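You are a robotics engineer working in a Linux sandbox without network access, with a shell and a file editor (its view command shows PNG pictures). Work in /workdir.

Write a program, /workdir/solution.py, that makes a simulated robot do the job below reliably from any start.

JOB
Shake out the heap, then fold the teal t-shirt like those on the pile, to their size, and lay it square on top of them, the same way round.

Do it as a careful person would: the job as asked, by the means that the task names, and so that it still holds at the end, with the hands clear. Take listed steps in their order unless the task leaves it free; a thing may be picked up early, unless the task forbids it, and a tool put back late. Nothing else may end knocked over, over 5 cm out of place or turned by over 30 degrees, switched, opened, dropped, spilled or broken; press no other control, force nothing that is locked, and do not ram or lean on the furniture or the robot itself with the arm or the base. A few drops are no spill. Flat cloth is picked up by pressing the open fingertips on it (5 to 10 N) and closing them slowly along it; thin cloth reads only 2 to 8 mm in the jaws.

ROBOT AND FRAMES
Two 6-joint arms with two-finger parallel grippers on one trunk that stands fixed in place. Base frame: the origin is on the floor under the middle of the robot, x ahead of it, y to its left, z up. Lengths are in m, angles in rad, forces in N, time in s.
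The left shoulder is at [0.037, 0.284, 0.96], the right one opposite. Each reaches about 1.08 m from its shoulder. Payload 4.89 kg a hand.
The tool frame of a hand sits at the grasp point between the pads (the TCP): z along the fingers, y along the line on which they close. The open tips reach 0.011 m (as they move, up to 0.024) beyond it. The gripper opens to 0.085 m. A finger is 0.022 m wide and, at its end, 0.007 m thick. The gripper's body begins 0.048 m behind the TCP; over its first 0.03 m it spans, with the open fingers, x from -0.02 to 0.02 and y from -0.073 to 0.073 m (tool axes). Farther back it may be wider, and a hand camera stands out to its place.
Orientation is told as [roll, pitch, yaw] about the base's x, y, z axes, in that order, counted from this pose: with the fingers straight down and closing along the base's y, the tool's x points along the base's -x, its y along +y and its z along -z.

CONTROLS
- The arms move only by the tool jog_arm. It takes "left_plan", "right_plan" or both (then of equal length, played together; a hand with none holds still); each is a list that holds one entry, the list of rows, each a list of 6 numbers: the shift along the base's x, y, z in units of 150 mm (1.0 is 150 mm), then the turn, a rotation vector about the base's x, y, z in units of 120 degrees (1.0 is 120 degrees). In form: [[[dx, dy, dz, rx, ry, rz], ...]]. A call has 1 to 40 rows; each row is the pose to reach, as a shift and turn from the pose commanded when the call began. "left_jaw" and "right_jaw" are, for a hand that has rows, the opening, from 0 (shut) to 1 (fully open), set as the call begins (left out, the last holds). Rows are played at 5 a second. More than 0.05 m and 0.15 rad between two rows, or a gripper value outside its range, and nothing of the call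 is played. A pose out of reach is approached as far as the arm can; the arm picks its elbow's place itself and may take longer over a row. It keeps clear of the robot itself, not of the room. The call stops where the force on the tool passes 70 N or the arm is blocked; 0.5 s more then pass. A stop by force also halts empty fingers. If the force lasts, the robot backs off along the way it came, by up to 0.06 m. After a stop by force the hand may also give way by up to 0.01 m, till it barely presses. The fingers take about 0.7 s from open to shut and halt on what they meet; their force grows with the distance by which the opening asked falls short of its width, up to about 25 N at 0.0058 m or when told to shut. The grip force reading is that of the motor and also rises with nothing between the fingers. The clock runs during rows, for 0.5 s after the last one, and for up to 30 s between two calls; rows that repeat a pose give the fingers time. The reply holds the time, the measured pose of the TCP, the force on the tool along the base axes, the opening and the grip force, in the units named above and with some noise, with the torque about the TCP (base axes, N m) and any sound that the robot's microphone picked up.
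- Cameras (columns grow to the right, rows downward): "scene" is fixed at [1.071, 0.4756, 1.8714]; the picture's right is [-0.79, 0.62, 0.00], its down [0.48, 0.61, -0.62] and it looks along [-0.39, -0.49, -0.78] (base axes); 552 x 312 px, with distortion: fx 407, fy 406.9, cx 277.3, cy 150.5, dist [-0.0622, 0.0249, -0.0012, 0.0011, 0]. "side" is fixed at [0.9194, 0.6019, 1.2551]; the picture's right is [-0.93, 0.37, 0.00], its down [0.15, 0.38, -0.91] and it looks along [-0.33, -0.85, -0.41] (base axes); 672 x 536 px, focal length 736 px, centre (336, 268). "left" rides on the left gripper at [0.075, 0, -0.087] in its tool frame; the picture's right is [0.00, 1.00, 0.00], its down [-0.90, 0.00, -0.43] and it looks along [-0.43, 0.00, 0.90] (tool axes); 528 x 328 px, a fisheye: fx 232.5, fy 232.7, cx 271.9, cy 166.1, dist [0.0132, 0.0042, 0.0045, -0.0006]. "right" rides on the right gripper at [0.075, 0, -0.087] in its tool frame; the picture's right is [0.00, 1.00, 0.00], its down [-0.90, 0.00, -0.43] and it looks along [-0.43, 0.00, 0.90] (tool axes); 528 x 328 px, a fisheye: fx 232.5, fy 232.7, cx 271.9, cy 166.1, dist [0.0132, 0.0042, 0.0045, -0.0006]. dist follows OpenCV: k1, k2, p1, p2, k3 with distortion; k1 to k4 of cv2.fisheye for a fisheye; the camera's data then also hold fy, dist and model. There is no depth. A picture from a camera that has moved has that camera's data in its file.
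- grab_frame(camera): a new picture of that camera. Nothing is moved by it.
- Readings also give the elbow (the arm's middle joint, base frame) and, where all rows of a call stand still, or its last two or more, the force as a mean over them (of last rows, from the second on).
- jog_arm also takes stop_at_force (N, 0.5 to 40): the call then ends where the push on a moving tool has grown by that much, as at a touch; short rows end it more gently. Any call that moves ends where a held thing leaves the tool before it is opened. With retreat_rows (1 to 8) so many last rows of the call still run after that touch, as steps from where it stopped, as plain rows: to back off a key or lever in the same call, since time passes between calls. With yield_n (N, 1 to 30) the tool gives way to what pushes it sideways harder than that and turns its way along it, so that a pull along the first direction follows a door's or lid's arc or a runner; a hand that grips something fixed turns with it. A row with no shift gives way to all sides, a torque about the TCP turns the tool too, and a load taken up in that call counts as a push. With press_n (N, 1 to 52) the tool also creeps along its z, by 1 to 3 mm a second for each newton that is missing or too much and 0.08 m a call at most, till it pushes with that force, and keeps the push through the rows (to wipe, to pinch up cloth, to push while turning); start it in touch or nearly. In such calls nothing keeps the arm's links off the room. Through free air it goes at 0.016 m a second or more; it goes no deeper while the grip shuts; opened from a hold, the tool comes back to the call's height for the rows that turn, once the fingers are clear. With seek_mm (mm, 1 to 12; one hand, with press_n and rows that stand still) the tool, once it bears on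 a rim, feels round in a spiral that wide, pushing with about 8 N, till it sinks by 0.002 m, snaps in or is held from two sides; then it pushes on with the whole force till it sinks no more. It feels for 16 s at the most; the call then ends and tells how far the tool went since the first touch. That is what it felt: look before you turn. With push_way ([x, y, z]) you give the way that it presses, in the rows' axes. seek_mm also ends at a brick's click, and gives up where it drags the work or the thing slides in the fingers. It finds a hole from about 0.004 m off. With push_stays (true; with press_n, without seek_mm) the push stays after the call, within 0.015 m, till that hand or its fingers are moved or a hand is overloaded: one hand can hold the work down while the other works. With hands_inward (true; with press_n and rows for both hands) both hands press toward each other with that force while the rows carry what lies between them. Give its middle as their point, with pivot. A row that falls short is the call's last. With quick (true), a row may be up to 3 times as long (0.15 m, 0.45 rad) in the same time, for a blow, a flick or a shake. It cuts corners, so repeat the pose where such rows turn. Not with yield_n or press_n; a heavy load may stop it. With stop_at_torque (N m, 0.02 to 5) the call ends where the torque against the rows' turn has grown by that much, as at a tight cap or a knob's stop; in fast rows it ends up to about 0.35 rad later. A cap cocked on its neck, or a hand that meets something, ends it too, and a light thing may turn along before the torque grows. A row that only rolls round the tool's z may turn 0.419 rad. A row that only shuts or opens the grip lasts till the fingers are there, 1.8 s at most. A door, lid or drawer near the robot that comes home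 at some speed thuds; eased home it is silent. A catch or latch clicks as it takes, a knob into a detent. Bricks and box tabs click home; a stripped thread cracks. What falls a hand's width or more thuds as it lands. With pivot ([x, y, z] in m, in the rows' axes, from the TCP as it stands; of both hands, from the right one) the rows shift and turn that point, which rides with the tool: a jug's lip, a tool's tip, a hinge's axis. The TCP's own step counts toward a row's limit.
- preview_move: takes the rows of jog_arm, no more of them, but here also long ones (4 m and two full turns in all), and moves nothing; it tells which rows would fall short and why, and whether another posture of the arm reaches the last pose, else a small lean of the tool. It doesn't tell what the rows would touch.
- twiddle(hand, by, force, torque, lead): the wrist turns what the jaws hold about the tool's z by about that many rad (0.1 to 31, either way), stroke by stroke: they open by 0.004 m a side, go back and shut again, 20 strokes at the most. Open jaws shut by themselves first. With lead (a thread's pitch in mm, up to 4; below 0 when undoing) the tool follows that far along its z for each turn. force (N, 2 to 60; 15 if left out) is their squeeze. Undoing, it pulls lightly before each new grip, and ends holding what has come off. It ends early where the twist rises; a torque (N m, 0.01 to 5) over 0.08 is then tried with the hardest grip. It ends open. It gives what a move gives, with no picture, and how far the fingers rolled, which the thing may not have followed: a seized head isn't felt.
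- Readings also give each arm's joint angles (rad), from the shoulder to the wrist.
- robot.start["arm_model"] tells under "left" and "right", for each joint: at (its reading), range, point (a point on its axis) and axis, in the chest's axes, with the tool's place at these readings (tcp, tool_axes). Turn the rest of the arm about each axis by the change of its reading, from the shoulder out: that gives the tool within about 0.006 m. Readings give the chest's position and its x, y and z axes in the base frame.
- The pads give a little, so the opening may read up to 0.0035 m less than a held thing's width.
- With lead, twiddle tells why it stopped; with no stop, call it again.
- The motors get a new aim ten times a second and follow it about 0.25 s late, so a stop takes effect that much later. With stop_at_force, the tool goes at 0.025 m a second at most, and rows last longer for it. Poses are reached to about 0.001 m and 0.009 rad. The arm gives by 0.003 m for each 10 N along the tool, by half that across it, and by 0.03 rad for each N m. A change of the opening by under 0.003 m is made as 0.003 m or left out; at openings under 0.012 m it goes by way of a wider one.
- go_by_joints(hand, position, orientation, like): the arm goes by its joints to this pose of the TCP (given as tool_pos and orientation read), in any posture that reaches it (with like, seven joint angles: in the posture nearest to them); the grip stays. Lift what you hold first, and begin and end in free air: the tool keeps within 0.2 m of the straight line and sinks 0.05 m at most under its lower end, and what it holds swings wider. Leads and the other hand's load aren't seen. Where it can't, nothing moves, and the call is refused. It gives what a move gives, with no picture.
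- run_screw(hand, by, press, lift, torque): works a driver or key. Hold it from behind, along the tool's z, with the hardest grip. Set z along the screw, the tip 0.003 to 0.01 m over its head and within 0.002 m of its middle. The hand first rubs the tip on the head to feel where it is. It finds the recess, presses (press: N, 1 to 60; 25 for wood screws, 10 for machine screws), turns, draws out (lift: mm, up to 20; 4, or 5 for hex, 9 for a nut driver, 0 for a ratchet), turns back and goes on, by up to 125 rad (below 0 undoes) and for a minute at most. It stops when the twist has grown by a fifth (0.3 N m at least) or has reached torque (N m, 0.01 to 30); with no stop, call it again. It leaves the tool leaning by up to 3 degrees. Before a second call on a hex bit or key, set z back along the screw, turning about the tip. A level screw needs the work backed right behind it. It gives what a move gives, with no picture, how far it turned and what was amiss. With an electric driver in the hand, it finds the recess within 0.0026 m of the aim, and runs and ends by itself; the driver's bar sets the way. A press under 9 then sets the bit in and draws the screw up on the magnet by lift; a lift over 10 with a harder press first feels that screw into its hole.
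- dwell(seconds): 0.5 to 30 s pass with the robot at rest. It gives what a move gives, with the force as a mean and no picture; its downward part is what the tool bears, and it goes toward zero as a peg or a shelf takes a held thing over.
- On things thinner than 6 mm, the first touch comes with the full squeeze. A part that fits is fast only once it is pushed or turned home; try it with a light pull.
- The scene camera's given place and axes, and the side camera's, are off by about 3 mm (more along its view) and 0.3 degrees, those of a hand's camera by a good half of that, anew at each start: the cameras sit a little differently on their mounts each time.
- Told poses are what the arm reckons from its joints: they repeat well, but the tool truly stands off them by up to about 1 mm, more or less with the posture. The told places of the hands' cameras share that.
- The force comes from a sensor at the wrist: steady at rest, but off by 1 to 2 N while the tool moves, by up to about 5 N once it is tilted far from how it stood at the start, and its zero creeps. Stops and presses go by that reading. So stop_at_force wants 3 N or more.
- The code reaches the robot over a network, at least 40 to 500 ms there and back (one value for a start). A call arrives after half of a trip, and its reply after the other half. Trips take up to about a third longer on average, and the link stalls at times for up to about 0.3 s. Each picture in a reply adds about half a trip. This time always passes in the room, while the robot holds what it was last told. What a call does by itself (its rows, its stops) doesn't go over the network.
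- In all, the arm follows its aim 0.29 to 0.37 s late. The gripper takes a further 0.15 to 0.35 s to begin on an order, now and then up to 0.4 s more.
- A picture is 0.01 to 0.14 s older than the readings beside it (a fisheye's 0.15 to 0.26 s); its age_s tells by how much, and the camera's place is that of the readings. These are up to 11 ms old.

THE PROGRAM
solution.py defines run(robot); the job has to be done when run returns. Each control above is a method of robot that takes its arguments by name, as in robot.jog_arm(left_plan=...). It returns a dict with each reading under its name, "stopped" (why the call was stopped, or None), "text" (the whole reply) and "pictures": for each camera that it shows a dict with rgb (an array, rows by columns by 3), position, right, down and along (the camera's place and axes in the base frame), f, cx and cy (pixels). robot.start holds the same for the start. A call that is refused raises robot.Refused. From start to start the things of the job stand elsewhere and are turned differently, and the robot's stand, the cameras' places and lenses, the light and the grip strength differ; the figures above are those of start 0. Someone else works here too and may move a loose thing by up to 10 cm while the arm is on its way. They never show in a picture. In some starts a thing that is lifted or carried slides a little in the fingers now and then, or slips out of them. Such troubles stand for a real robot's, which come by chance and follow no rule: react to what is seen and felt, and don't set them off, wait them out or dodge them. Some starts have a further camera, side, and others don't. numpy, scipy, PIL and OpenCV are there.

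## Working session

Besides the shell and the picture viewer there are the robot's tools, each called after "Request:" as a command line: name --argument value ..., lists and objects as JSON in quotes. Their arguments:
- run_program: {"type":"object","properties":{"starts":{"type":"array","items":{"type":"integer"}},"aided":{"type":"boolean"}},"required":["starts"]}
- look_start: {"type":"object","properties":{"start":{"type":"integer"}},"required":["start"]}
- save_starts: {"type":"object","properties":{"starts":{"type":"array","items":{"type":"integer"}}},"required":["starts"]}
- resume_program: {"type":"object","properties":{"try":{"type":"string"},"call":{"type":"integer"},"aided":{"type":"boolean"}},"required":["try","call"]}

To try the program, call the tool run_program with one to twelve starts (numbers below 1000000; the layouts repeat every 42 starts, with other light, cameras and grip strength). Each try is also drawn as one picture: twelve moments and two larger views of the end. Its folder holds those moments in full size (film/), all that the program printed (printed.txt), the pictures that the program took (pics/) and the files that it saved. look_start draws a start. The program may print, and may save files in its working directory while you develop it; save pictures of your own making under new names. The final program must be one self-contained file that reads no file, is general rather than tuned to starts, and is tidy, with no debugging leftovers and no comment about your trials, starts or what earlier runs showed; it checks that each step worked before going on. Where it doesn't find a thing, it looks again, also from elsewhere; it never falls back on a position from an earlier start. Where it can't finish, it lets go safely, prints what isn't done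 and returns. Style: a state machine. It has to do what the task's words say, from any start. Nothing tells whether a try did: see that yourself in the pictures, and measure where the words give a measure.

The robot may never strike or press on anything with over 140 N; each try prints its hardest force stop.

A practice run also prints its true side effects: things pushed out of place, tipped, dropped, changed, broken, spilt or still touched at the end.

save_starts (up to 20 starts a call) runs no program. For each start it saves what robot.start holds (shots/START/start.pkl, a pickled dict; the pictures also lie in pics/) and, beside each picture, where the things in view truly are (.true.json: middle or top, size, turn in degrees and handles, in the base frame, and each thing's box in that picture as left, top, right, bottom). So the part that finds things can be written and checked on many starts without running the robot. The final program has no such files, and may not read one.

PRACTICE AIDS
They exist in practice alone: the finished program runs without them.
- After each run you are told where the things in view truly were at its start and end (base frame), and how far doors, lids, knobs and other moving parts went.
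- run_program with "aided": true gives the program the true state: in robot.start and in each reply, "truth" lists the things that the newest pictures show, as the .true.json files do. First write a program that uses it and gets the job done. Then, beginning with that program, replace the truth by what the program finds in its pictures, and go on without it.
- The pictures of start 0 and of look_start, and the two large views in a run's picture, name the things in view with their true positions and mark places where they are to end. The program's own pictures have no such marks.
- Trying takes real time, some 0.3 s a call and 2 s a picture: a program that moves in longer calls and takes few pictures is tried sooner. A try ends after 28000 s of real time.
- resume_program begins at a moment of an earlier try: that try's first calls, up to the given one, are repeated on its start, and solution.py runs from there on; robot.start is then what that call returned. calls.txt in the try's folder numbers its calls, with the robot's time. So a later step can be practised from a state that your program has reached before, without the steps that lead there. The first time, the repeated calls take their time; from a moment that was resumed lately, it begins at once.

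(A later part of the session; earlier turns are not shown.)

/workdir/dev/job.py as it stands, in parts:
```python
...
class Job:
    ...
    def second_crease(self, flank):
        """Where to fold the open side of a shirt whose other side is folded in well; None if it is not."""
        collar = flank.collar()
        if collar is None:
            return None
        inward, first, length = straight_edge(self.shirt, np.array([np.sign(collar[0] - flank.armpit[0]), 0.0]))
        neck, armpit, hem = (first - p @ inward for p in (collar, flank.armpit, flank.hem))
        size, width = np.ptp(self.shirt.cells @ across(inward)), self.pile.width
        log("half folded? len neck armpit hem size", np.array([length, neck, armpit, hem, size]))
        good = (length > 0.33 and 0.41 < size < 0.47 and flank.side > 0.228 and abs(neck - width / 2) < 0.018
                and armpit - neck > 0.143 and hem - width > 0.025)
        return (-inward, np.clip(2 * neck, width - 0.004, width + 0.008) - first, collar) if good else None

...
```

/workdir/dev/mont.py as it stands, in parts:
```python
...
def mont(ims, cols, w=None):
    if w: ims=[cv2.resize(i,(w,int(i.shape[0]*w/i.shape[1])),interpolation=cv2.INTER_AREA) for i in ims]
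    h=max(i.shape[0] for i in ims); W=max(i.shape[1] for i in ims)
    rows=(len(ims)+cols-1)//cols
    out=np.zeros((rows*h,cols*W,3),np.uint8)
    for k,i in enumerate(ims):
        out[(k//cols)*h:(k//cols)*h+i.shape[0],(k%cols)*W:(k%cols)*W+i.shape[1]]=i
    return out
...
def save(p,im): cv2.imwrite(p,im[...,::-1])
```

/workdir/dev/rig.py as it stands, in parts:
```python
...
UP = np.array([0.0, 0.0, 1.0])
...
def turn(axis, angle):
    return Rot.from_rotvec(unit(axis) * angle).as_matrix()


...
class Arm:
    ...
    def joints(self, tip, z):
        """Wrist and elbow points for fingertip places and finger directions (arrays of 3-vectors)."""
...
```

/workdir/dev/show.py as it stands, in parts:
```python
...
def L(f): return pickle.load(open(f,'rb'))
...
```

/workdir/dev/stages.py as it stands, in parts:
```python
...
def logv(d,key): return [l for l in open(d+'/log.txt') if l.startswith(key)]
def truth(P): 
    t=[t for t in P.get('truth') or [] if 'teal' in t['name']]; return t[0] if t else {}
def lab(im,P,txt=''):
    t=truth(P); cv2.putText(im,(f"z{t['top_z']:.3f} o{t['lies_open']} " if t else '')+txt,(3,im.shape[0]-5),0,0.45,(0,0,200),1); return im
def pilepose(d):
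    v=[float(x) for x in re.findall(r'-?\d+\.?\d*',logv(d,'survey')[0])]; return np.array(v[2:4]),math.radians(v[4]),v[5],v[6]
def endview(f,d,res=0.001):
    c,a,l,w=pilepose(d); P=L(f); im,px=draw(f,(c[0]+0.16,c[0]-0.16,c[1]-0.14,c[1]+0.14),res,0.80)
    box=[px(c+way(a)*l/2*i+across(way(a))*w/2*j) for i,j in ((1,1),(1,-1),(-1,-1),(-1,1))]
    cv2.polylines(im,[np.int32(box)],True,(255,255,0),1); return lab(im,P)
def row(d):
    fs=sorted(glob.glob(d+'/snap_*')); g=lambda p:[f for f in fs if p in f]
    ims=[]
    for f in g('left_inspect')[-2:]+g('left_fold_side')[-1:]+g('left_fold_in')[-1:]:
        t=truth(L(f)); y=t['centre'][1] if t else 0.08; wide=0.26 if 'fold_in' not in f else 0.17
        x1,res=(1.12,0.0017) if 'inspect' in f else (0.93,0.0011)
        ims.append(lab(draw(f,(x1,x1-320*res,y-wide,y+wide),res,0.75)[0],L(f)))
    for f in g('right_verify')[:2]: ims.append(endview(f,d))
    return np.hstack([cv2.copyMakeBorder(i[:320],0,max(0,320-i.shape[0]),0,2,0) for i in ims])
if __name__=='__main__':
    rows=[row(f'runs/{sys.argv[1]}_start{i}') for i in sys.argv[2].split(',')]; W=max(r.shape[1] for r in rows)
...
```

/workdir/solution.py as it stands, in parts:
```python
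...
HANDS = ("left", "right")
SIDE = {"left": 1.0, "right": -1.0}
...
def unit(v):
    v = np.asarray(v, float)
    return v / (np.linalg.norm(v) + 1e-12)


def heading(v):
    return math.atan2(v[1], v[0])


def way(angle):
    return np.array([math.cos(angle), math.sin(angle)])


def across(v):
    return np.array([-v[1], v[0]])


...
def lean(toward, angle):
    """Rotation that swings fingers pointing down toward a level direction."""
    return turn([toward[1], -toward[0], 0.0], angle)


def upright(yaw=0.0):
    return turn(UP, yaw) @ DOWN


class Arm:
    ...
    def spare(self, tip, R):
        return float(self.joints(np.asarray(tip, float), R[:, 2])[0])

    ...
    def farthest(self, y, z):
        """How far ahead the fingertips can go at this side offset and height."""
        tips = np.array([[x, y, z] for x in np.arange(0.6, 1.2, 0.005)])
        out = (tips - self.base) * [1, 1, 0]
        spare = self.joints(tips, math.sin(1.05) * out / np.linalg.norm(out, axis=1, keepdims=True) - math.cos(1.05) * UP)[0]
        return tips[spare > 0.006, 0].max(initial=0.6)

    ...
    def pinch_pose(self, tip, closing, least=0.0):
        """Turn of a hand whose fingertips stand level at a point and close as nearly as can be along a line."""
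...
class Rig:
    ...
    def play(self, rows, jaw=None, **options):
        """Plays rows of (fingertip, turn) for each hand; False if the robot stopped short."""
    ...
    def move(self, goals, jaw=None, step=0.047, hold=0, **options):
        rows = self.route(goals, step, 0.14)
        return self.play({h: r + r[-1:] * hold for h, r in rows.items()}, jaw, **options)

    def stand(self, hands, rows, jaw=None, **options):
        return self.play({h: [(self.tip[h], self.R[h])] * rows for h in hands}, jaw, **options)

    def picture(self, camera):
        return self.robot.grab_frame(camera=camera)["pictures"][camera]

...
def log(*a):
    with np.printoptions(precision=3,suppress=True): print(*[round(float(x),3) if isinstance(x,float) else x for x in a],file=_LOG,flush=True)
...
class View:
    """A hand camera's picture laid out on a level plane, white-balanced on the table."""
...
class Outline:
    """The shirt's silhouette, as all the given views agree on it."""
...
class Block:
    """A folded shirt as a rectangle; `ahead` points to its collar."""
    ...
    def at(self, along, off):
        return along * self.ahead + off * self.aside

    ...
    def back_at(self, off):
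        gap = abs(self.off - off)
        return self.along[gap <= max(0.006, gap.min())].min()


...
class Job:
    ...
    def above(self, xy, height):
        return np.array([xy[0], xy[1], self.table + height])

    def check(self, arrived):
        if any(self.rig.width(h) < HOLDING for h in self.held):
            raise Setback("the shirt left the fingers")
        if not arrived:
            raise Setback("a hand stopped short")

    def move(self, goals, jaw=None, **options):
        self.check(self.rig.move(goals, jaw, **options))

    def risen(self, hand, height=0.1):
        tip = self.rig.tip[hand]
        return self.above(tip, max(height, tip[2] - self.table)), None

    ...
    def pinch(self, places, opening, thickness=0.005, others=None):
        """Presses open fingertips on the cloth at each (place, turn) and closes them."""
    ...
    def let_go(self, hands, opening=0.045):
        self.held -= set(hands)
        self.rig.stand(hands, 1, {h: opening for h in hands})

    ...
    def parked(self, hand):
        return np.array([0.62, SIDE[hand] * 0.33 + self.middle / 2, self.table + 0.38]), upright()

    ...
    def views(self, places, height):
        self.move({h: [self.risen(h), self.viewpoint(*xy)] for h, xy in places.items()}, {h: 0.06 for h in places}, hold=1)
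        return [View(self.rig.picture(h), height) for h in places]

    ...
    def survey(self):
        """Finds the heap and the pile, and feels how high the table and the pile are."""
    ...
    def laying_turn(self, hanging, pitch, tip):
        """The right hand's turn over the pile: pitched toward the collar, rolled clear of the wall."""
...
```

View /workdir/view/t.png

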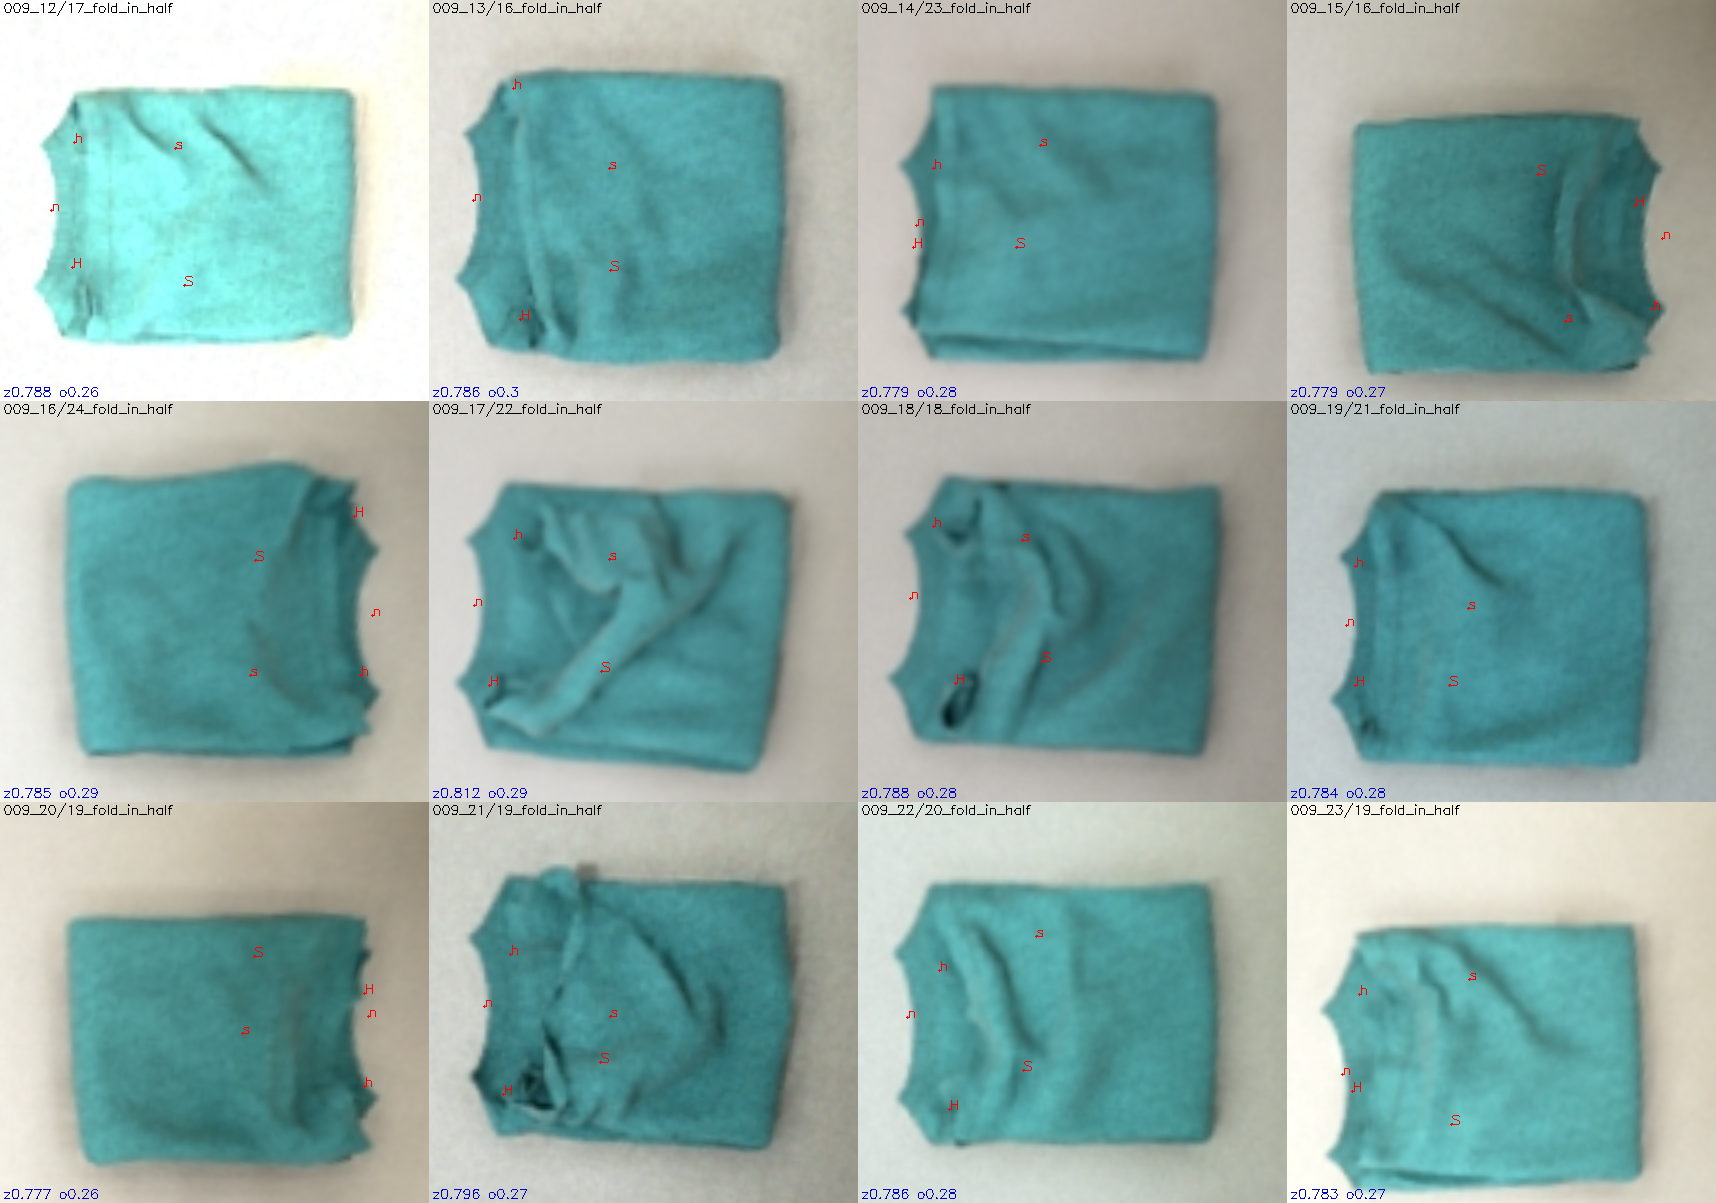

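```bash
cd /workdir; ls runs/00[4-8]*/snap_*_end.pkl 2>/dev/null | tr '\n' ' '; grep -n "pinch(" dev/job_008.py | tail -3
```

```text
runs/007_start3/snap_022_right_end.pkl runs/007_start3/snap_023_side_end.pkl runs/008_start0/snap_052_side_end.pkl runs/008_start10/snap_025_side_end.pkl runs/008_start5/snap_027_side_end.pkl 305:        self.pinch(grips, V["w"])
332:        self.pinch(grips, 0.045, 0.008)
365:        self.pinch({"right": (xy, lean(-across(front), roll) @ upright(yaw))}, V["pw"], 0.012 if first else top + 0.015)
```

```bash
cd /workdir; ls runs/007_start3/ | tail -12; cat > /tmp/p.py <<'E'
exec(open('dev/tv.py').read())
fs=sorted(glob.glob('runs/007_start3/snap_*'))
ims=[cv2.resize(L(f)['rgb'],(560,420)) for f in fs if 'side_over' in f or 'side_laid' in f or '_end' in f or 'right_half' in f]
save('view/t.png',mont(ims,3))
E
python3 /tmp/p.py
```

```text
snap_013_right_fold1.pkl
snap_014_left_fold2.pkl
snap_015_right_fold2.pkl
snap_016_left_half.pkl
snap_017_right_half.pkl
snap_018_side_over.pkl
snap_019_scene_over.pkl
snap_020_side_laid.pkl
snap_021_scene_laid.pkl
snap_022_right_end.pkl
snap_023_side_end.pkl
solution.py
```

View /workdir/view/t.png

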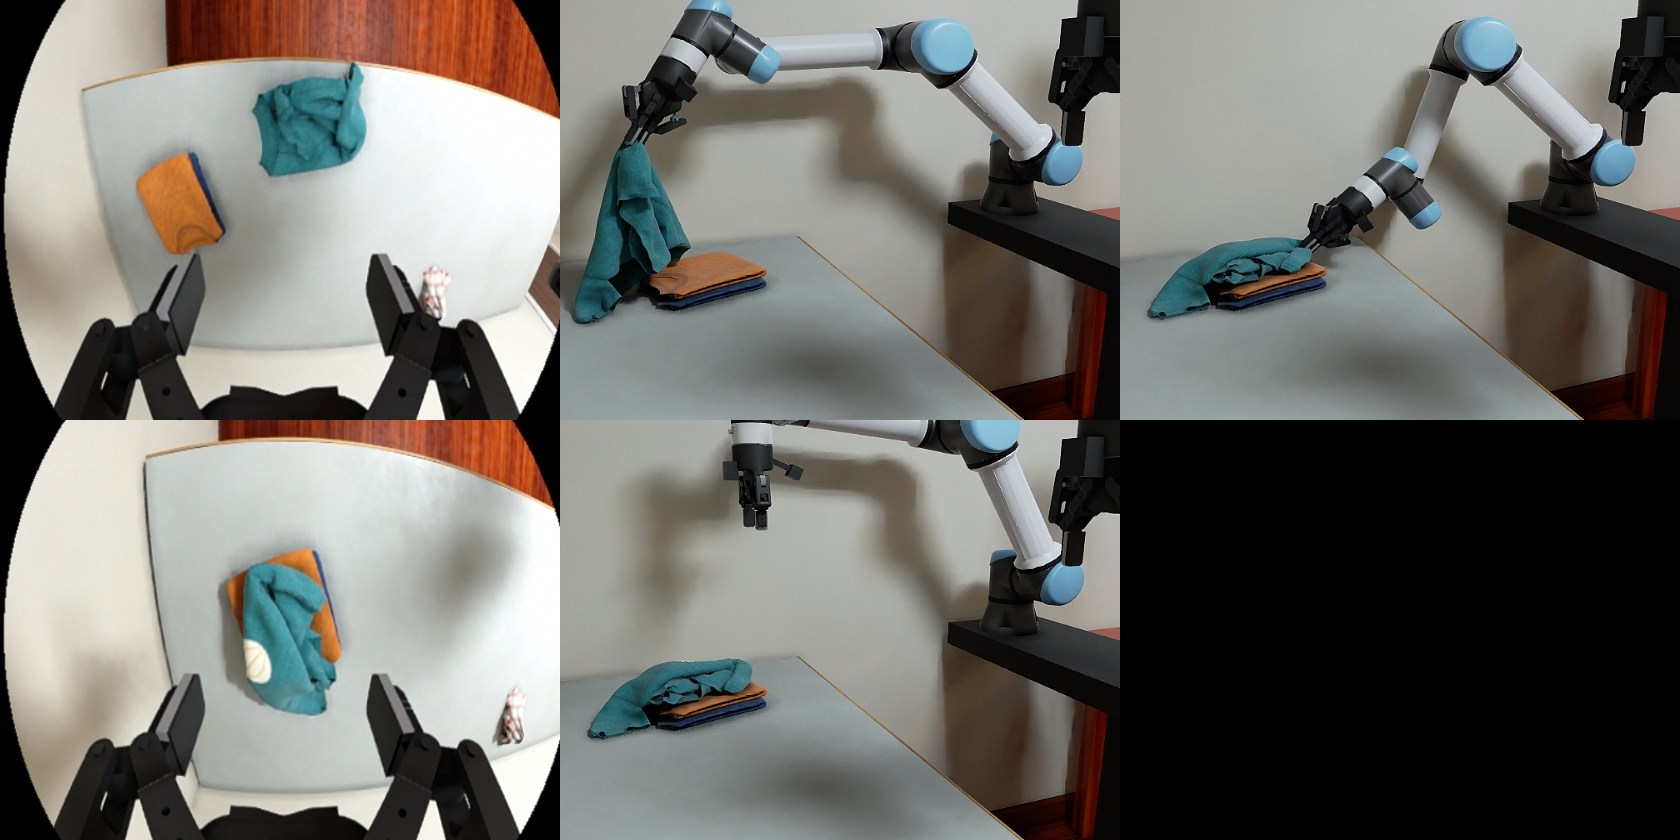

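```bash
cd /workdir; cat dev/build.py; python3 - <<'E'
exec(open('dev/tv.py').read())
S=pickle.load(open('shots/0/start.pkl','rb'))
print(S.keys()); print({k:(v if k in('range','at') else '') for k,v in S['arm_model']['left'].items()})
A=Arm('left',S)
for z in (0.80,0.9,1.0):
    r=[]
    for t in (0.8,0.9,1.0,1.1,1.2,1.3,1.4,1.5):
        o=np.array([0.77,-0.64,0]); p=A.base*[1,1,0]+1.05*o+[0,0,z]
        r.append(round(float(A.joints(p,math.sin(t)*o-math.cos(t)*UP)[0]),3))
    print(z,r)
z=1.0;t=1.3
print([round(float(A.joints(A.base*[1,1,0]+1.05*o+[0,0,z],math.sin(t)*(turn(UP,a)@o)-math.cos(t)*UP)[0]),3) for a in (-0.6,-0.4,-0.2,0,0.2,0.4,0.6,0.8)])
E
for i in 12 13 14 15 16 17 18 19 20 21 22 23; do echo -n "$i:"; grep -A8 'STATE fold_in_half' runs/009_start$i/log.txt | grep -E '^  #' | sed -n '7p' | cut -d' ' -f3,4 | tr '\n' ' '; done; nproc
```

```text
import sys,pickle,glob,re
ids={}
for f in glob.glob('shots/*/start.pkl'):
    s=pickle.load(open(f,'rb')); ids[(s['left_tool_pos'][0],s['right_tool_pos'][0])]=int(f.split('/')[1])
src=''.join(open(f'dev/{n}.py').read()+'\n' for n in sys.argv[1:])
if 'START_IDS' in src: src=f'START_IDS={ids}\n'+src
open('solution.py','w').write(src)
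dict_keys(['stopped', 'text', 't', 'left_tool_pos', 'left_orientation', 'left_contact_force', 'left_torque', 'left_grip_width', 'left_finger_force', 'left_joint angles', 'left_elbow', 'right_tool_pos', 'right_orientation', 'right_contact_force', 'right_torque', 'right_grip_width', 'right_finger_force', 'right_joint angles', 'right_elbow', 'chest position', 'chest axes', 'pictures', 'arm_model'])
{'at': [0.16895, 0.15708, 0.0, 1.66906, 1.82771, 1.57149, 0.16912], 'range': [[-2.96706, 2.96706], [-1.65806, 1.95477], [0.0, 0.0], [0.03491, 2.86234], [-1.15192, 4.76475], [-2.96706, 2.96706], [-3.05433, 3.05433]], 'point': '', 'axis': '', 'slides': '', 'tcp': '', 'tool_axes': ''}
0.8 [0.036, 0.044, 0.049, 0.049, 0.046, 0.038, 0.027, 0.013]
0.9 [0.035, 0.047, 0.055, 0.059, 0.06, 0.056, 0.048, 0.037]
1.0 [0.022, 0.037, 0.049, 0.057, 0.061, 0.061, 0.057, 0.049]
[0.017, 0.041, 0.056, 0.061, 0.054, 0.035, 0.008, -0.026]
12:#80 t=180.1 13:#73 t=184.6 14:#113 t=268.4 15:#77 t=184.6 16:#122 t=304.9 17:#112 t=272.7 18:#89 t=237.6 19:#106 t=298.6 20:#91 t=210.2 21:#90 t=204.7 22:#100 t=235.4 23:#95 t=221.5 2
```

```bash
cd /workdir; cat > dev/mkbase.py <<'E'
# bakes what a resumed try needs: arm model and survey of each earlier try
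import sys,re,glob,pickle
S=pickle.load(open('shots/0/start.pkl','rb')); T={}
for d in sorted(glob.glob(f'runs/{sys.argv[1]}_start*')):
    txt=open(d+'/log.txt').read(); i=int(d.split('start')[1])
    m=re.search(r'^survey.*',txt,re.M); k=txt.find(sys.argv[2])
    if not m or k<0: continue
    v=[float(x) for x in re.findall(r'-?\d+\.?\d*',m[0])]
    calls=re.findall(r'^  #(\d+) t=([\d.]+)',txt[:k],re.M)
    sl=re.findall(r'^fold_side \[.*\] (\w+)',txt[:k],re.M)[-1]
    T[i]=dict(call=int(calls[-1][0]),t=float(calls[-1][1]),survey=v,s=1 if sl=='left' else -1)
open('dev/baked.py','w').write(f"BAKED={T}\nMODEL={ {k:S[k] for k in ('arm_model','chest position')} }\n")
print({i:(t['call'],t['s']) for i,t in T.items()})
E
python3 dev/mkbase.py 009 $'\npacket'
cat > dev/x1.py <<'E'
class Shim:
    def __init__(s,r): s.r=r; s.start=dict(MODEL,**r.start)
    def __getattr__(s,k): return getattr(s.r,k)
class X(Job):
    def shots(self,tag):
        self.rig.picture("side",tag)
    def end(self,tag):
        pile=self.pile
        self.move({"left":[self.risen("left",0.15),self.parked("left")]})
        shirt=Outline(self.views({"right":(pile.centre[0]-0.08,max(pile.centre[1],-0.33))},self.pile_top+0.012))
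        self.shots(tag); p=Block(shirt,pile.collar)
        axes=np.array([pile.collar,across(pile.collar)]); spans=np.percentile((shirt.cells-pile.centre)@axes.T,[0.05,99.95],axis=0)
        log("placed",tag,(spans*[[-1],[1]]-np.array([pile.length,pile.width])/2).ravel(),p.length,p.width,p.bulge,p.fill,heading(p.ahead)-heading(pile.collar),self.rig.truth['top_z'])
    def one(self):
        rig,packet=self.rig,self.block
        self.move({"left":[self.parked("left")]})
        top=self.pile_top-self.table; off=np.mean(packet.sides[:3]); front=-packet.ahead
        xy=packet.at(packet.back_at(off)+V["deep"],off)
        roll=self.laying_turn(upright(),V["pitch"],self.above(self.pile.centre-0.14*self.pile.collar,top))[1]
        if V["peg"]: flat=upright(heading(packet.aside*np.sign(packet.aside[0]))); R=lean(packet.ahead,V["tip"])@lean(-across(front),roll)@flat
        else: flat=upright(heading(packet.ahead)); R=lean(-across(front),roll)@flat
        self.pinch({"right":(xy,R)},V["pw"],0.012)
        lying=packet.length-V["gather"]
        def pose(back,height,pitch):
            collar=self.pile.collar; tip=self.above(self.pile.centre+(packet.length/2-back)*collar,top+height)
            return tip,self.laying_turn(turn(UP,heading(collar)-heading(front))@lean(-across(front),roll)@flat,pitch,tip)[0]
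        beyond=0.04
        while pose(-beyond,lying,0)[0][0]>rig.arm["right"].farthest(pose(-beyond,0,0)[0][1],self.pile_top+lying) and beyond>-0.06: beyond-=0.01
        path=[(self.above(xy+share*lying*packet.ahead,height),None) for share,height in ((0.15,0.4*lying),(0.5,0.8*lying),(0.75,lying+0.05))]
        self.move({"right":path+[pose(-beyond,lying+0.06,0.3)]},step=0.035)
        self.shots("over")
        self.move({"right":[pose(-beyond,lying+0.005,0.3),pose(0.3*lying,0.77*lying,0.5*V["pitch"]),pose(0.65*lying,0.45*lying,0.8*V["pitch"]),pose(lying,0.025,V["pitch"])]},step=0.025,hold=1)
        self.shots("laid")
        self.let_go(["right"],0.03)
        self.move({"right":[pose(lying+0.04,0.035,V["pitch"]),pose(lying+0.05,0.13,V["pitch"])]})
    def smooth(self,alongs):
        rig,pile=self.rig,self.pile
        for a in alongs:
            tip=self.above(pile.centre+a*pile.collar,self.pile_top-self.table+0.012)
            R=rig.arm["right"].pinch_pose(tip,across(pile.collar))[1]
            self.move({"right":[(tip+0.07*UP,R),(tip+0.005*UP,R)]},{"right":0.0})
            rig.stand(["right"],4,press_n=V["press"])
            rig.stand(["right"],5,{"right":0.085},press_n=V["press"])
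            self.move({"right":[(tip+0.07*UP,None)]})
    def two(self):
        rig,packet,pile=self.rig,self.block,self.pile
        top=self.pile_top-self.table; s=np.sign(packet.ahead[1]); front=-packet.ahead
        lo,hi=np.mean(packet.sides[:3],axis=0); offs={"left":lo+V["in"],"right":hi-V["in"]}; half=(offs["right"]-offs["left"])/2
        near="right" if s>0 else "left"
        yaw=heading(packet.aside*np.sign(packet.aside[0])); yaws={"left":yaw-math.pi*(s>0)*0.96,"right":yaw}
        back=np.mean([packet.back_at(o) for o in offs.values()])+V["deep"]
        leans={h:lean([1,0],V["apart"]*(h==near))@lean(packet.ahead,V["tip"]) for h in HANDS}
        self.pinch({h:(packet.at(packet.back_at(offs[h])+V["deep"],offs[h]),leans[h]@upright(yaws[h])) for h in HANDS},V["pw"],0.012)
        lying=packet.length-V["gather"]; mid=packet.at(back,(lo+hi)/2); spin=(heading(pile.collar)-heading(front)+math.pi)%math.tau-math.pi
        def tip(h,ahead,height): return self.above(pile.centre+(packet.length/2-lying+ahead)*pile.collar+SIDE[h]*(half+V["taut"])*across(pile.collar),top+height)
        radial=unit((tip("left",0.05,0)-rig.arm["left"].base)[:2])
        for tilt in np.arange(0.6,1.16,0.05):
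            RL=lean(radial,tilt)@upright(yaws["left"]+spin)
            S=max([0]+[a for a in np.arange(0,lying+0.03,0.005) if min(rig.arm["left"].spare(tip("left",a,z),RL) for z in (lying,0.06))>V["spare"]])
            if S>(V["S"] if V["A"] else lying+0.015): break
        RR=self.laying_turn(upright(yaws["right"]+spin),V["pitch"],tip("right",-0.12,0.1))[0]; RR={"left":RL,"right":RR}
        log("two",s,tilt,S,lying,half,spin)
        path={h:[(rig.tip[h]+np.r_[share*lying*packet.ahead,height],None) for share,height in ((0.15,0.4*lying),(0.5,0.8*lying),(0.75,lying+0.05))] for h in HANDS}
        S=min(S,V["S"]) if V["A"] else S
        c0=mid+0.75*lying*packet.ahead; c1=(tip("left",S,0)+tip("right",S,0))[:2]/2
        for h in HANDS:
            R0=Rot.from_matrix(turn(UP,spin)@rig.R[h]); d=(Rot.from_matrix(RR[h])*R0.inv()).as_rotvec()
            for k in np.linspace(0,1,7)[1:]:
                c=c0+(c1-c0)*k**1.5
                path[h].append((self.above(c+SIDE[h]*(half+V["taut"])*across(way(heading(front)+k*spin)),lying+0.05+k*(top-0.015)),turn(UP,(k-1)*spin)@(Rot.from_rotvec(k*d)*R0).as_matrix()))
        self.move(path,step=0.035,hold=2)
        self.shots("over")
        if V["A"]:
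            A,H=V["A"],lying+0.025
            rows=[(S-A/2,H),(S-A,H),(S-A/2,H)]+[(S,H*k) for k in V["drop"]]
            self.check(rig.play({h:[(tip(h,*r),RR[h]) for r in rows] for h in HANDS},quick=True))
            self.shots("flung")
            self.move({h:[(tip(h,0,0.025),None)] for h in HANDS},step=0.025,hold=1)
        else:
            self.move({h:[(tip(h,*r),None) for r in ((S,lying),(min(S,0.7*lying),0.77*lying),(0.35*lying,0.45*lying),(0,0.025))] for h in HANDS},step=0.025,hold=1)
        self.shots("laid")
        self.let_go(HANDS,0.025)
        self.move({h:[(rig.tip[h]-0.04*rig.R[h][:,2],None),(rig.tip[h]-0.06*rig.R[h][:,2]+0.08*UP,None)] for h in HANDS})
def run(robot):
    try:
        log([k for k in robot.start],robot.start['t'])
        i,B=min(BAKED.items(),key=lambda kv:abs(kv[1]['t']-robot.start['t']))
        if abs(robot.start['t']-184.6)<0.3: i=13 if robot.start['left_tool_pos'][1]<0.18 else 15; B=BAKED[i]
        j=X(Shim(robot)); v=B['survey']; j.table,j.pile_top,j.edge,j.middle=v[0],v[1],0.6,v[7]; j.shaken=True
        j.pile=type('P',(),dict(centre=np.array(v[2:4]),collar=way(math.radians(v[4])),length=v[5],width=v[6]))
        j.rig.tag='packet'
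        j.block=Block(Outline([View(j.rig.picture(h),j.table+0.015) for h in HANDS]),np.array([0,B['s']]))
        V.update(PLAN.get(i,{})); log(i,V); j.rig.tag='verify'
        getattr(j,V['how'])(); j.end('end')
        if V['smooth']: j.smooth(V['smooth']); j.end('end2')
    except Exception: log(traceback.format_exc())
    log('done',time.time()-_T0)
E
cat > dev/plan.py <<'E'
V=dict(how='two',peg=True,tip=0.25,deep=0.012,pw=0.05,gather=0.02,pitch=0.6,smooth=None,press=4,apart=0.4,taut=0.0,spare=0.015,A=0,S=0.08,drop=(1,0.5,0.15,0.15))
V['in']=0.02
PLAN={12:{},13:dict(how='one',pitch=0.9,smooth=(0.06,0,-0.06)),15:dict(A=0.16),20:dict(how='one',pitch=0.9,smooth=(0.06,0,-0.06))}
E
python3 dev/build.py rig dbg eye job baked plan x1; python3 -c "import ast;ast.parse(open('solution.py').read())"
```

```text
{12: (80, 1), 13: (73, 1), 14: (113, 1), 15: (77, -1), 16: (122, -1), 17: (112, 1), 18: (89, 1), 19: (106, 1), 20: (91, -1), 21: (90, 1), 22: (100, 1), 23: (95, 1)}
```

Request:
resume_program --try "009_start12" --call 80 --aided true

```text
start 12: the program ran to its end; ended at 212 s after 15 calls; force stops 0; side effects: none; picture: runs/010_start12/film.png
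truly, at the start (base frame, m): teal t-shirt middle [0.778, -0.042, 0.77], its own corners (two of the hem, then the upper outer ends) [[0.849, -0.034, 0.742], [0.794, -0.041, 0.741], [0.742, 0.059, 0.741], [0.838, -0.118, 0.741]], the middle of its top edge [0.691, -0.016, 0.744], 20% lying open
truly, at the end (base frame, m): teal t-shirt middle [0.924, -0.328, 0.794], its own corners (two of the hem, then the upper outer ends) [[0.914, -0.214, 0.792], [0.983, -0.375, 0.75], [1.018, -0.337, 0.783], [0.961, -0.32, 0.788]], the middle of its top edge [1.012, -0.264, 0.783], 30% lying open
```

Request:
resume_program --try "009_start13" --call 73 --aided true

```text
start 13: the program ran to its end; ended at 251 s after 32 calls; force stops 0; side effects: none; picture: runs/011_start13/film.png
truly, at the start (base frame, m): teal t-shirt middle [0.778, -0.043, 0.77], its own corners (two of the hem, then the upper outer ends) [[0.849, -0.035, 0.742], [0.794, -0.041, 0.741], [0.742, 0.059, 0.741], [0.838, -0.118, 0.741]], the middle of its top edge [0.691, -0.016, 0.744], 20% lying open
truly, at the end (base frame, m): teal t-shirt middle [0.888, -0.368, 0.798], its own corners (two of the hem, then the upper outer ends) [[0.906, -0.327, 0.783], [0.941, -0.383, 0.783], [0.948, -0.32, 0.789], [0.962, -0.382, 0.783]], the middle of its top edge [0.98, -0.337, 0.761], 26% lying open
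```

```bash
cd /workdir; ls runs | tail -3
```

```text
009_start23
010_start12
011_start13
```

```bash
cd /workdir; cat > dev/xs.py <<'E'
exec(open('dev/stages.py').read().split("if __name__")[0]); exec(open('dev/baked.py').read())
def pilepose(d):
    l=logv(d,'survey'); v=[float(x) for x in re.findall(r'-?\d+\.?\d*',l[0])] if l else BAKED[int(d.split('start')[1])]['survey']
    return np.array(v[2:4]),math.radians(v[4]),v[5],v[6]
def crop(f,d,size=320,w=0.30):
    P=L(f); c=pilepose(d)[0]; r=np.r_[c,0.87]-np.array(P['position']); z=r@P['along']
    u,v=P['f']*(r@P['right'])/z+P['cx'],P['f']*(r@P['down'])/z+P['cy']; k=size/2/(P['f']*w/z)
    im=cv2.warpAffine(P['rgb'],np.array([[k,0,size/2-k*u],[0,k,size/2-k*v]]),(size,size),flags=cv2.INTER_CUBIC)
    cv2.putText(im,re.sub(r'runs/|start|/snap_\d+|side|.pkl','',f),(3,12),0,0.45,(0,0,0),1); return lab(im,P)
rows=[]
for d in [x for a in sys.argv[1:] for x in sorted(glob.glob(f'runs/{a}*'),key=lambda s:(len(s),s))]:
    ims=[]
    for f in sorted(glob.glob(d+'/snap_*')):
        if '_side_' in f and 'fold_side' not in f and 'hang_by' not in f: ims.append(crop(f,d))
        elif 'right_verify' in f: ims.append(endview(f,d))
    if ims: rows.append(np.hstack([cv2.copyMakeBorder(i[:320],0,max(0,320-i.shape[0]),0,2,0) for i in ims]))
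W=max(r.shape[1] for r in rows); save('view/t.png',np.vstack([cv2.copyMakeBorder(r,0,0,0,W-r.shape[1],0) for r in rows]))
E
python3 dev/xs.py 010 011; cut -c1-230 runs/010_start12/log.txt | grep -v '^  snap'; cut -c1-200 runs/011_start13/log.txt | grep -v '^  snap' | tail -26
```

```text
['stopped', 'text', 't', 'left_tool_pos', 'left_orientation', 'left_contact_force', 'left_torque', 'left_grip_width', 'left_finger_force', 'left_joint angles', 'left_elbow', 'right_tool_pos', 'right_orientation', 'right_contact_fo
12 {'how': 'two', 'peg': True, 'tip': 0.25, 'deep': 0.012, 'pw': 0.05, 'gather': 0.02, 'pitch': 0.6, 'smooth': None, 'press': 4, 'apart': 0.4, 'taut': 0.0, 'spare': 0.015, 'A': 0, 'S': 0.08, 'drop': (1, 0.5, 0.15, 0.15), 'in': 0.0
  #3 t=186.3 real=430 n=24 left_jaw right_jaw l:[0.81  0.08  0.754] w=50.3 F=[0.4, -0.4, 0.2] r:[0.675 0.08  0.752] w=50.0 F=[-0.2, -2.0, 1.3]  
  #4 t=187.8 real=435 n=4 press_n l:[0.81  0.082 0.745] w=50.3 F=[0.4, 0.0, 2.4] r:[0.675 0.081 0.749] w=50.3 F=[-0.1, -1.3, 1.4]  
  #5 t=189.8 real=447 n=1 press_n left_jaw right_jaw l:[0.81  0.083 0.748] w=7.8 F=[-1.1, 0.5, 7.1] r:[0.676 0.082 0.75 ] w=6.3 F=[-0.5, -0.7, 5.4]  
two 1.0 1.15 0.15 0.194 0.068 2.13
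  #6 t=196.8 real=485 n=31 l:[ 0.947 -0.214  1.004] w=6.7 F=[5.8, -6.6, -2.3] r:[ 1.02  -0.325  1.007] w=5.6 F=[-3.8, 3.1, 3.2]  
  #8 t=200.4 real=506 n=13 l:[ 0.823 -0.296  0.803] w=6.7 F=[8.0, -4.4, 3.0] r:[ 0.896 -0.408  0.804] w=5.9 F=[-1.6, 3.1, 5.2]  
  #10 t=202.3 real=519 n=1 left_jaw right_jaw l:[ 0.823 -0.296  0.803] w=24.8 F=[2.8, -2.2, -0.2] r:[ 0.896 -0.408  0.804] w=24.8 F=[0.6, -1.8, 2.3]  
  #11 t=203.7 real=525 n=3 l:[ 0.779 -0.259  0.905] w=24.8 F=[2.5, -2.9, -0.6] r:[ 0.852 -0.389  0.917] w=24.8 F=[0.8, -2.0, 1.9]  
  #12 t=207.5 real=527 n=15 l:[0.619 0.376 1.117] w=24.8 F=[0.4, -0.9, -0.3]  
  #13 t=211.4 real=530 n=16 right_jaw r:[ 0.851 -0.304  1.199] w=59.9 F=[-0.1, -0.4, 0.2]  
placed end [ 0.004  0.035 -0.013  0.011] 0.221 0.223 0.005 0.833 -0.137 0.828
done 531.494
  #4 t=191.4 real=461 n=11 right_jaw r:[ 0.738 -0.018  0.753] w=50.4 F=[-1.1, 0.4, 0.4]  
  #5 t=193.3 real=470 n=4 press_n r:[ 0.735 -0.017  0.749] w=51.2 F=[2.3, -0.6, 7.7]  
  #6 t=195.8 real=487 n=1 press_n right_jaw r:[ 0.734 -0.015  0.747] w=3.6 F=[-1.7, -0.1, 7.8]  
  #7 t=201.9 real=521 n=25 r:[ 1.007 -0.341  1.029] w=3.6 F=[1.7, 0.4, -0.2]  
  #9 t=207.1 real=558 n=17 r:[ 0.79  -0.427  0.801] w=3.6 F=[3.2, 0.4, 2.5]  
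  #11 t=209.7 real=575 n=1 right_jaw r:[ 0.79  -0.427  0.801] w=29.5 F=[2.5, 0.3, 2.2]  
  #12 t=211.6 real=580 n=4 r:[ 0.744 -0.446  0.905] w=29.5 F=[2.2, 0.4, 1.7]  
  #13 t=212.9 real=581 n=1 l:[0.621 0.33  1.121] w=60.0 F=[0.1, 0.3, -0.5]  
  #14 t=217.0 real=586 n=15 right_jaw r:[ 0.791 -0.33   1.198] w=60.4 F=[-0.2, -0.9, 0.0]  
placed end [-0.016  0.011  0.031 -0.002] 0.233 0.163 0.022 0.89 -0.03 0.832
  #17 t=221.6 real=595 n=10 right_jaw r:[ 0.927 -0.373  0.795] w=0.0 F=[-1.7, -0.9, 5.6]  
  #18 t=223.4 real=608 n=4 press_n r:[ 0.927 -0.374  0.796] w=0.0 F=[-1.2, -0.3, 4.7]  
  #19 t=226.4 real=627 n=5 press_n right_jaw r:[ 0.927 -0.374  0.789] w=85.2 F=[0.4, 0.6, 1.1]  
  #20 t=227.9 real=635 n=2 r:[ 0.926 -0.372  0.86 ] w=85.2 F=[-0.3, 0.4, 0.8]  
  #21 t=229.8 real=643 n=4 right_jaw r:[ 0.87  -0.395  0.796] w=0.0 F=[0.1, 0.5, 1.9]  
  #22 t=231.7 real=656 n=4 press_n r:[ 0.871 -0.395  0.795] w=0.0 F=[0.0, 0.3, 2.9]  
  #23 t=234.6 real=675 n=5 press_n right_jaw r:[ 0.871 -0.395  0.791] w=85.2 F=[0.2, -0.9, 2.1]  
  #24 t=236.1 real=684 n=2 r:[ 0.871 -0.395  0.861] w=85.2 F=[0.0, 0.0, -0.3]  
  #25 t=238.8 real=695 n=4 right_jaw r:[ 0.815 -0.416  0.796] w=7.2 F=[-0.1, 1.2, 3.6]  
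  #26 t=240.8 real=707 n=4 press_n r:[ 0.815 -0.416  0.796] w=7.2 F=[0.0, 1.2, 3.7]  
  #27 t=244.2 real=727 n=5 press_n right_jaw r:[ 0.815 -0.417  0.789] w=85.2 F=[-0.2, -0.2, 0.8]  
  #28 t=245.7 real=734 n=2 r:[ 0.815 -0.417  0.86 ] w=85.2 F=[-0.5, 0.6, 0.1]  
  #29 t=247.0 real=738 n=1 l:[0.621 0.33  1.121] w=60.0 F=[0.1, 0.4, 0.1]  
  #30 t=249.9 real=740 n=9 right_jaw r:[ 0.79  -0.33   1.201] w=60.0 F=[0.6, -0.4, 0.1]  
placed end2 [-0.019 -0.005  0.025  0.019] 0.225 0.173 0.016 0.885 -0.021 0.823
done 741.945
```

View /workdir/view/t.png

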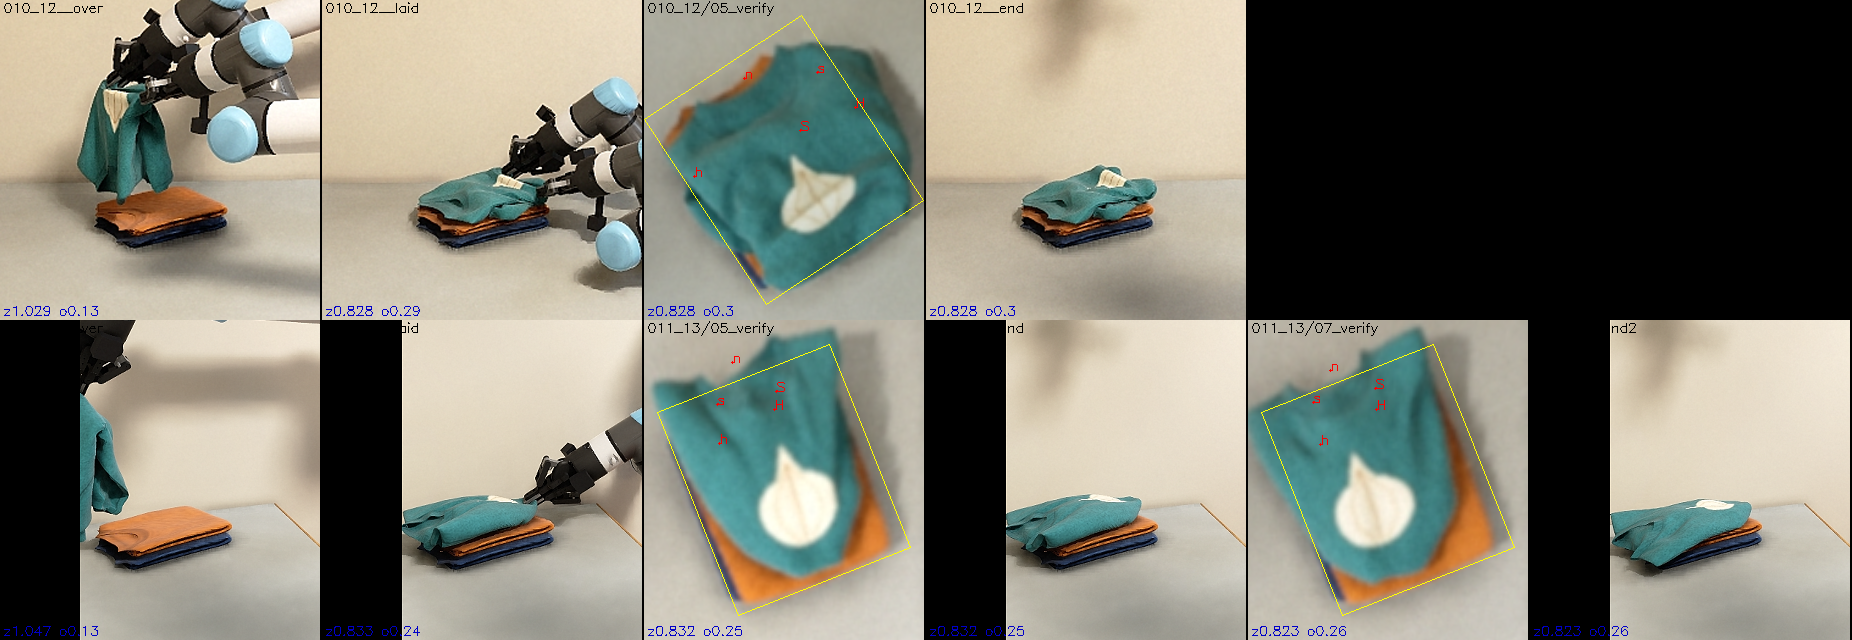

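```bash
cd /workdir; for i in 12 13 14 15 16 17 18 19 20 21 22 23; do d=runs/009_start$i; echo "$i $(head -1 $d/log.txt | grep -oE "'(w|blind|pw|deep|pitch)': [A-Za-z0-9.]+" | cut -d' ' -f2| tr '\n' ' ') | $(grep '^survey' $d/log.txt | cut -d' ' -f4-8) | $(grep '^strip' $d/log.txt | cut -c7-30) | $(grep '^placed' $d/log.txt | head -1 | cut -c8-)"; done; for i in 12 13 14 15 16 17 18 19 20 21 22 23; do d=runs/009_start$i; echo "$i $(grep -E '^(flat\?|half folded)' $d/log.txt | tail -2 | sed 's/half folded? len neck armpit hem size//' | tr '\n' ' ') $(grep '^fold_side' $d/log.txt | cut -d']' -f2 | tr '\n' ' ')"; done; python3 dev/xs.py 009_start12 009_start14 009_start15 009_start20 009_start22 009_start23
```

```text
12 0.04 False 0.015 0.075 0.9  | [ 0.931 -0.304] 33.5 0.222 | 0.424 0.174 0.003 0.982  | [ 0.008  0.002  0.    -0.003] 0.227 0.179 0.004 0.938 0.055 0.004
13 0.032 False 0.022 0.085 0.9  | [ 0.871 -0.395] 21.5 0.219 | 0.422 0.192 0.003 0.974  | [ 0.011  0.014  0.002 -0.008] 0.226 0.181 0.009 0.854 0.166 0.003
14 0.04 False 0.014 0.06 0.9  | [ 0.935 -0.292] 18.5 0.219 | 0.428 0.181 0.001 0.981  | [-0.     0.002  0.001  0.   ] 0.223 0.184 0.004 0.923 -0.042 0.004
15 0.032 True 0.015 0.075 0.7  | [ 0.958 -0.315] -18.5 0.22 | 0.422 0.176 0.005 0.994  | [ 0.013 -0.006 -0.006 -0.002] 0.225 0.172 0.005 0.918 0.059 0.004
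16 0.04 False 0.022 0.085 0.7  | [ 0.838 -0.402] 18.0 0.221 | 0.427 0.189 0.002 0.982  | [ 0.008  0.02  -0.003  0.005] 0.218 0.188 0.01 0.913 0.19 0.004
17 0.032 False 0.014 0.06 0.7  | [ 0.886 -0.407] 24.0 0.221 | 0.427 0.192 0.002 0.99 [ | [-0.013  0.003  0.02   0.018] 0.228 0.191 0.004 0.863 0.162 0.003
18 0.04 False 0.015 0.075 0.9  | [ 0.85  -0.289] -24.5 | 0.418 0.188 0.011 0.985  | [ 0.01   0.005 -0.004  0.   ] 0.229 0.19 0.002 0.909 -0.055 0.004
19 0.032 True 0.022 0.085 0.9  | [ 0.895 -0.367] -16.5 0.219 | 0.427 0.183 0.009 0.992  | [-0.005  0.005  0.005  0.005] 0.219 0.189 0.005 0.895 0.005 0.004
20 0.04 False 0.014 0.06 0.9  | [ 0.92  -0.361] 20.0 | 0.428 0.168 0.006 0.995  | [ 0.011  0.004 -0.002  0.013] 0.219 0.185 0.01 0.942 0.172 0.004
21 0.032 False 0.015 0.075 0.7  | [ 0.801 -0.342] 1.5 0.22 | 0.427 0.181 0.006 0.981  | [-0.009  0.023  0.057 -0.005] 0.267 0.178 0.022 0.841 0.06 0.001
22 0.04 False 0.022 0.085 0.7  | [ 0.84  -0.285] -11.5 | 0.422 0.176 0.004 0.992  | [ 0.016  0.001 -0.02  -0.011] 0.218 0.172 0.006 0.949 0.022 0.004
23 0.032 True 0.014 0.06 0.7  | [ 0.912 -0.306] 6.0 0.222 | 0.426 0.172 0.007 0.982  | [ 0.007  0.002 -0.002 -0.008] 0.224 0.175 0.005 0.935 0.049 0.004
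12 flat? [ 0.416 -1.     0.297  0.162  0.164  0.246  0.248]  [0.414 0.082 0.248 0.234 0.432]   left 0.132 0.043  left 0.126 0.038 
13 flat? [ 0.413 -0.999  0.283  0.16   0.169  0.239  0.251]  [0.393 0.101 0.263 0.236 0.423]   left 0.127 0.038  left 0.133 0.036 
14 flat? [ 0.424 -1.     0.295  0.166  0.162  0.245  0.225]  [0.417 0.092 0.253 0.241 0.437]   left 0.134 0.044  left 0.107 0.046 
15  [0.405 0.092 0.255 0.233 0.43 ]   right 0.037 0.131 
16 flat? [ 0.425 -0.995  0.295  0.165  0.165  0.243  0.254]  [0.411 0.097 0.257 0.237 0.432]   right 0.043 0.13  right 0.036 0.126 
17 flat? [ 0.424 -1.     0.275  0.164  0.168  0.244  0.247]  [0.411 0.1   0.263 0.236 0.435]   left 0.132 0.036  left 0.127 0.036 
18 flat? [ 0.414 -0.995  0.289  0.164  0.157  0.247  0.242]  [0.402 0.096 0.259 0.247 0.424]   left 0.134 0.039  left 0.129 0.042 
19  [0.303 0.076 0.244 0.229 0.418]  [0.399 0.096 0.258 0.248 0.431]   left 0.127 0.045 
20 flat? [ 0.424 -0.997  0.295  0.167  0.162  0.248  0.245]  [0.411 0.091 0.252 0.236 0.432]   right 0.043 0.135  right 0.042 0.128 
21 flat? [ 0.414 -0.995  0.292  0.161  0.156  0.247  0.238]  [0.39  0.09  0.251 0.25  0.433]   left 0.123 0.042  left 0.13 0.057 
22 flat? [ 0.421 -1.     0.298  0.165  0.161  0.247  0.239]  [0.414 0.082 0.244 0.236 0.43 ]   left 0.134 0.044  left 0.118 0.041 
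23  [0.228 0.024 0.103 0.342 0.486]  [0.402 0.091 0.256 0.237 0.43 ]   left 0.126 0.043 
```

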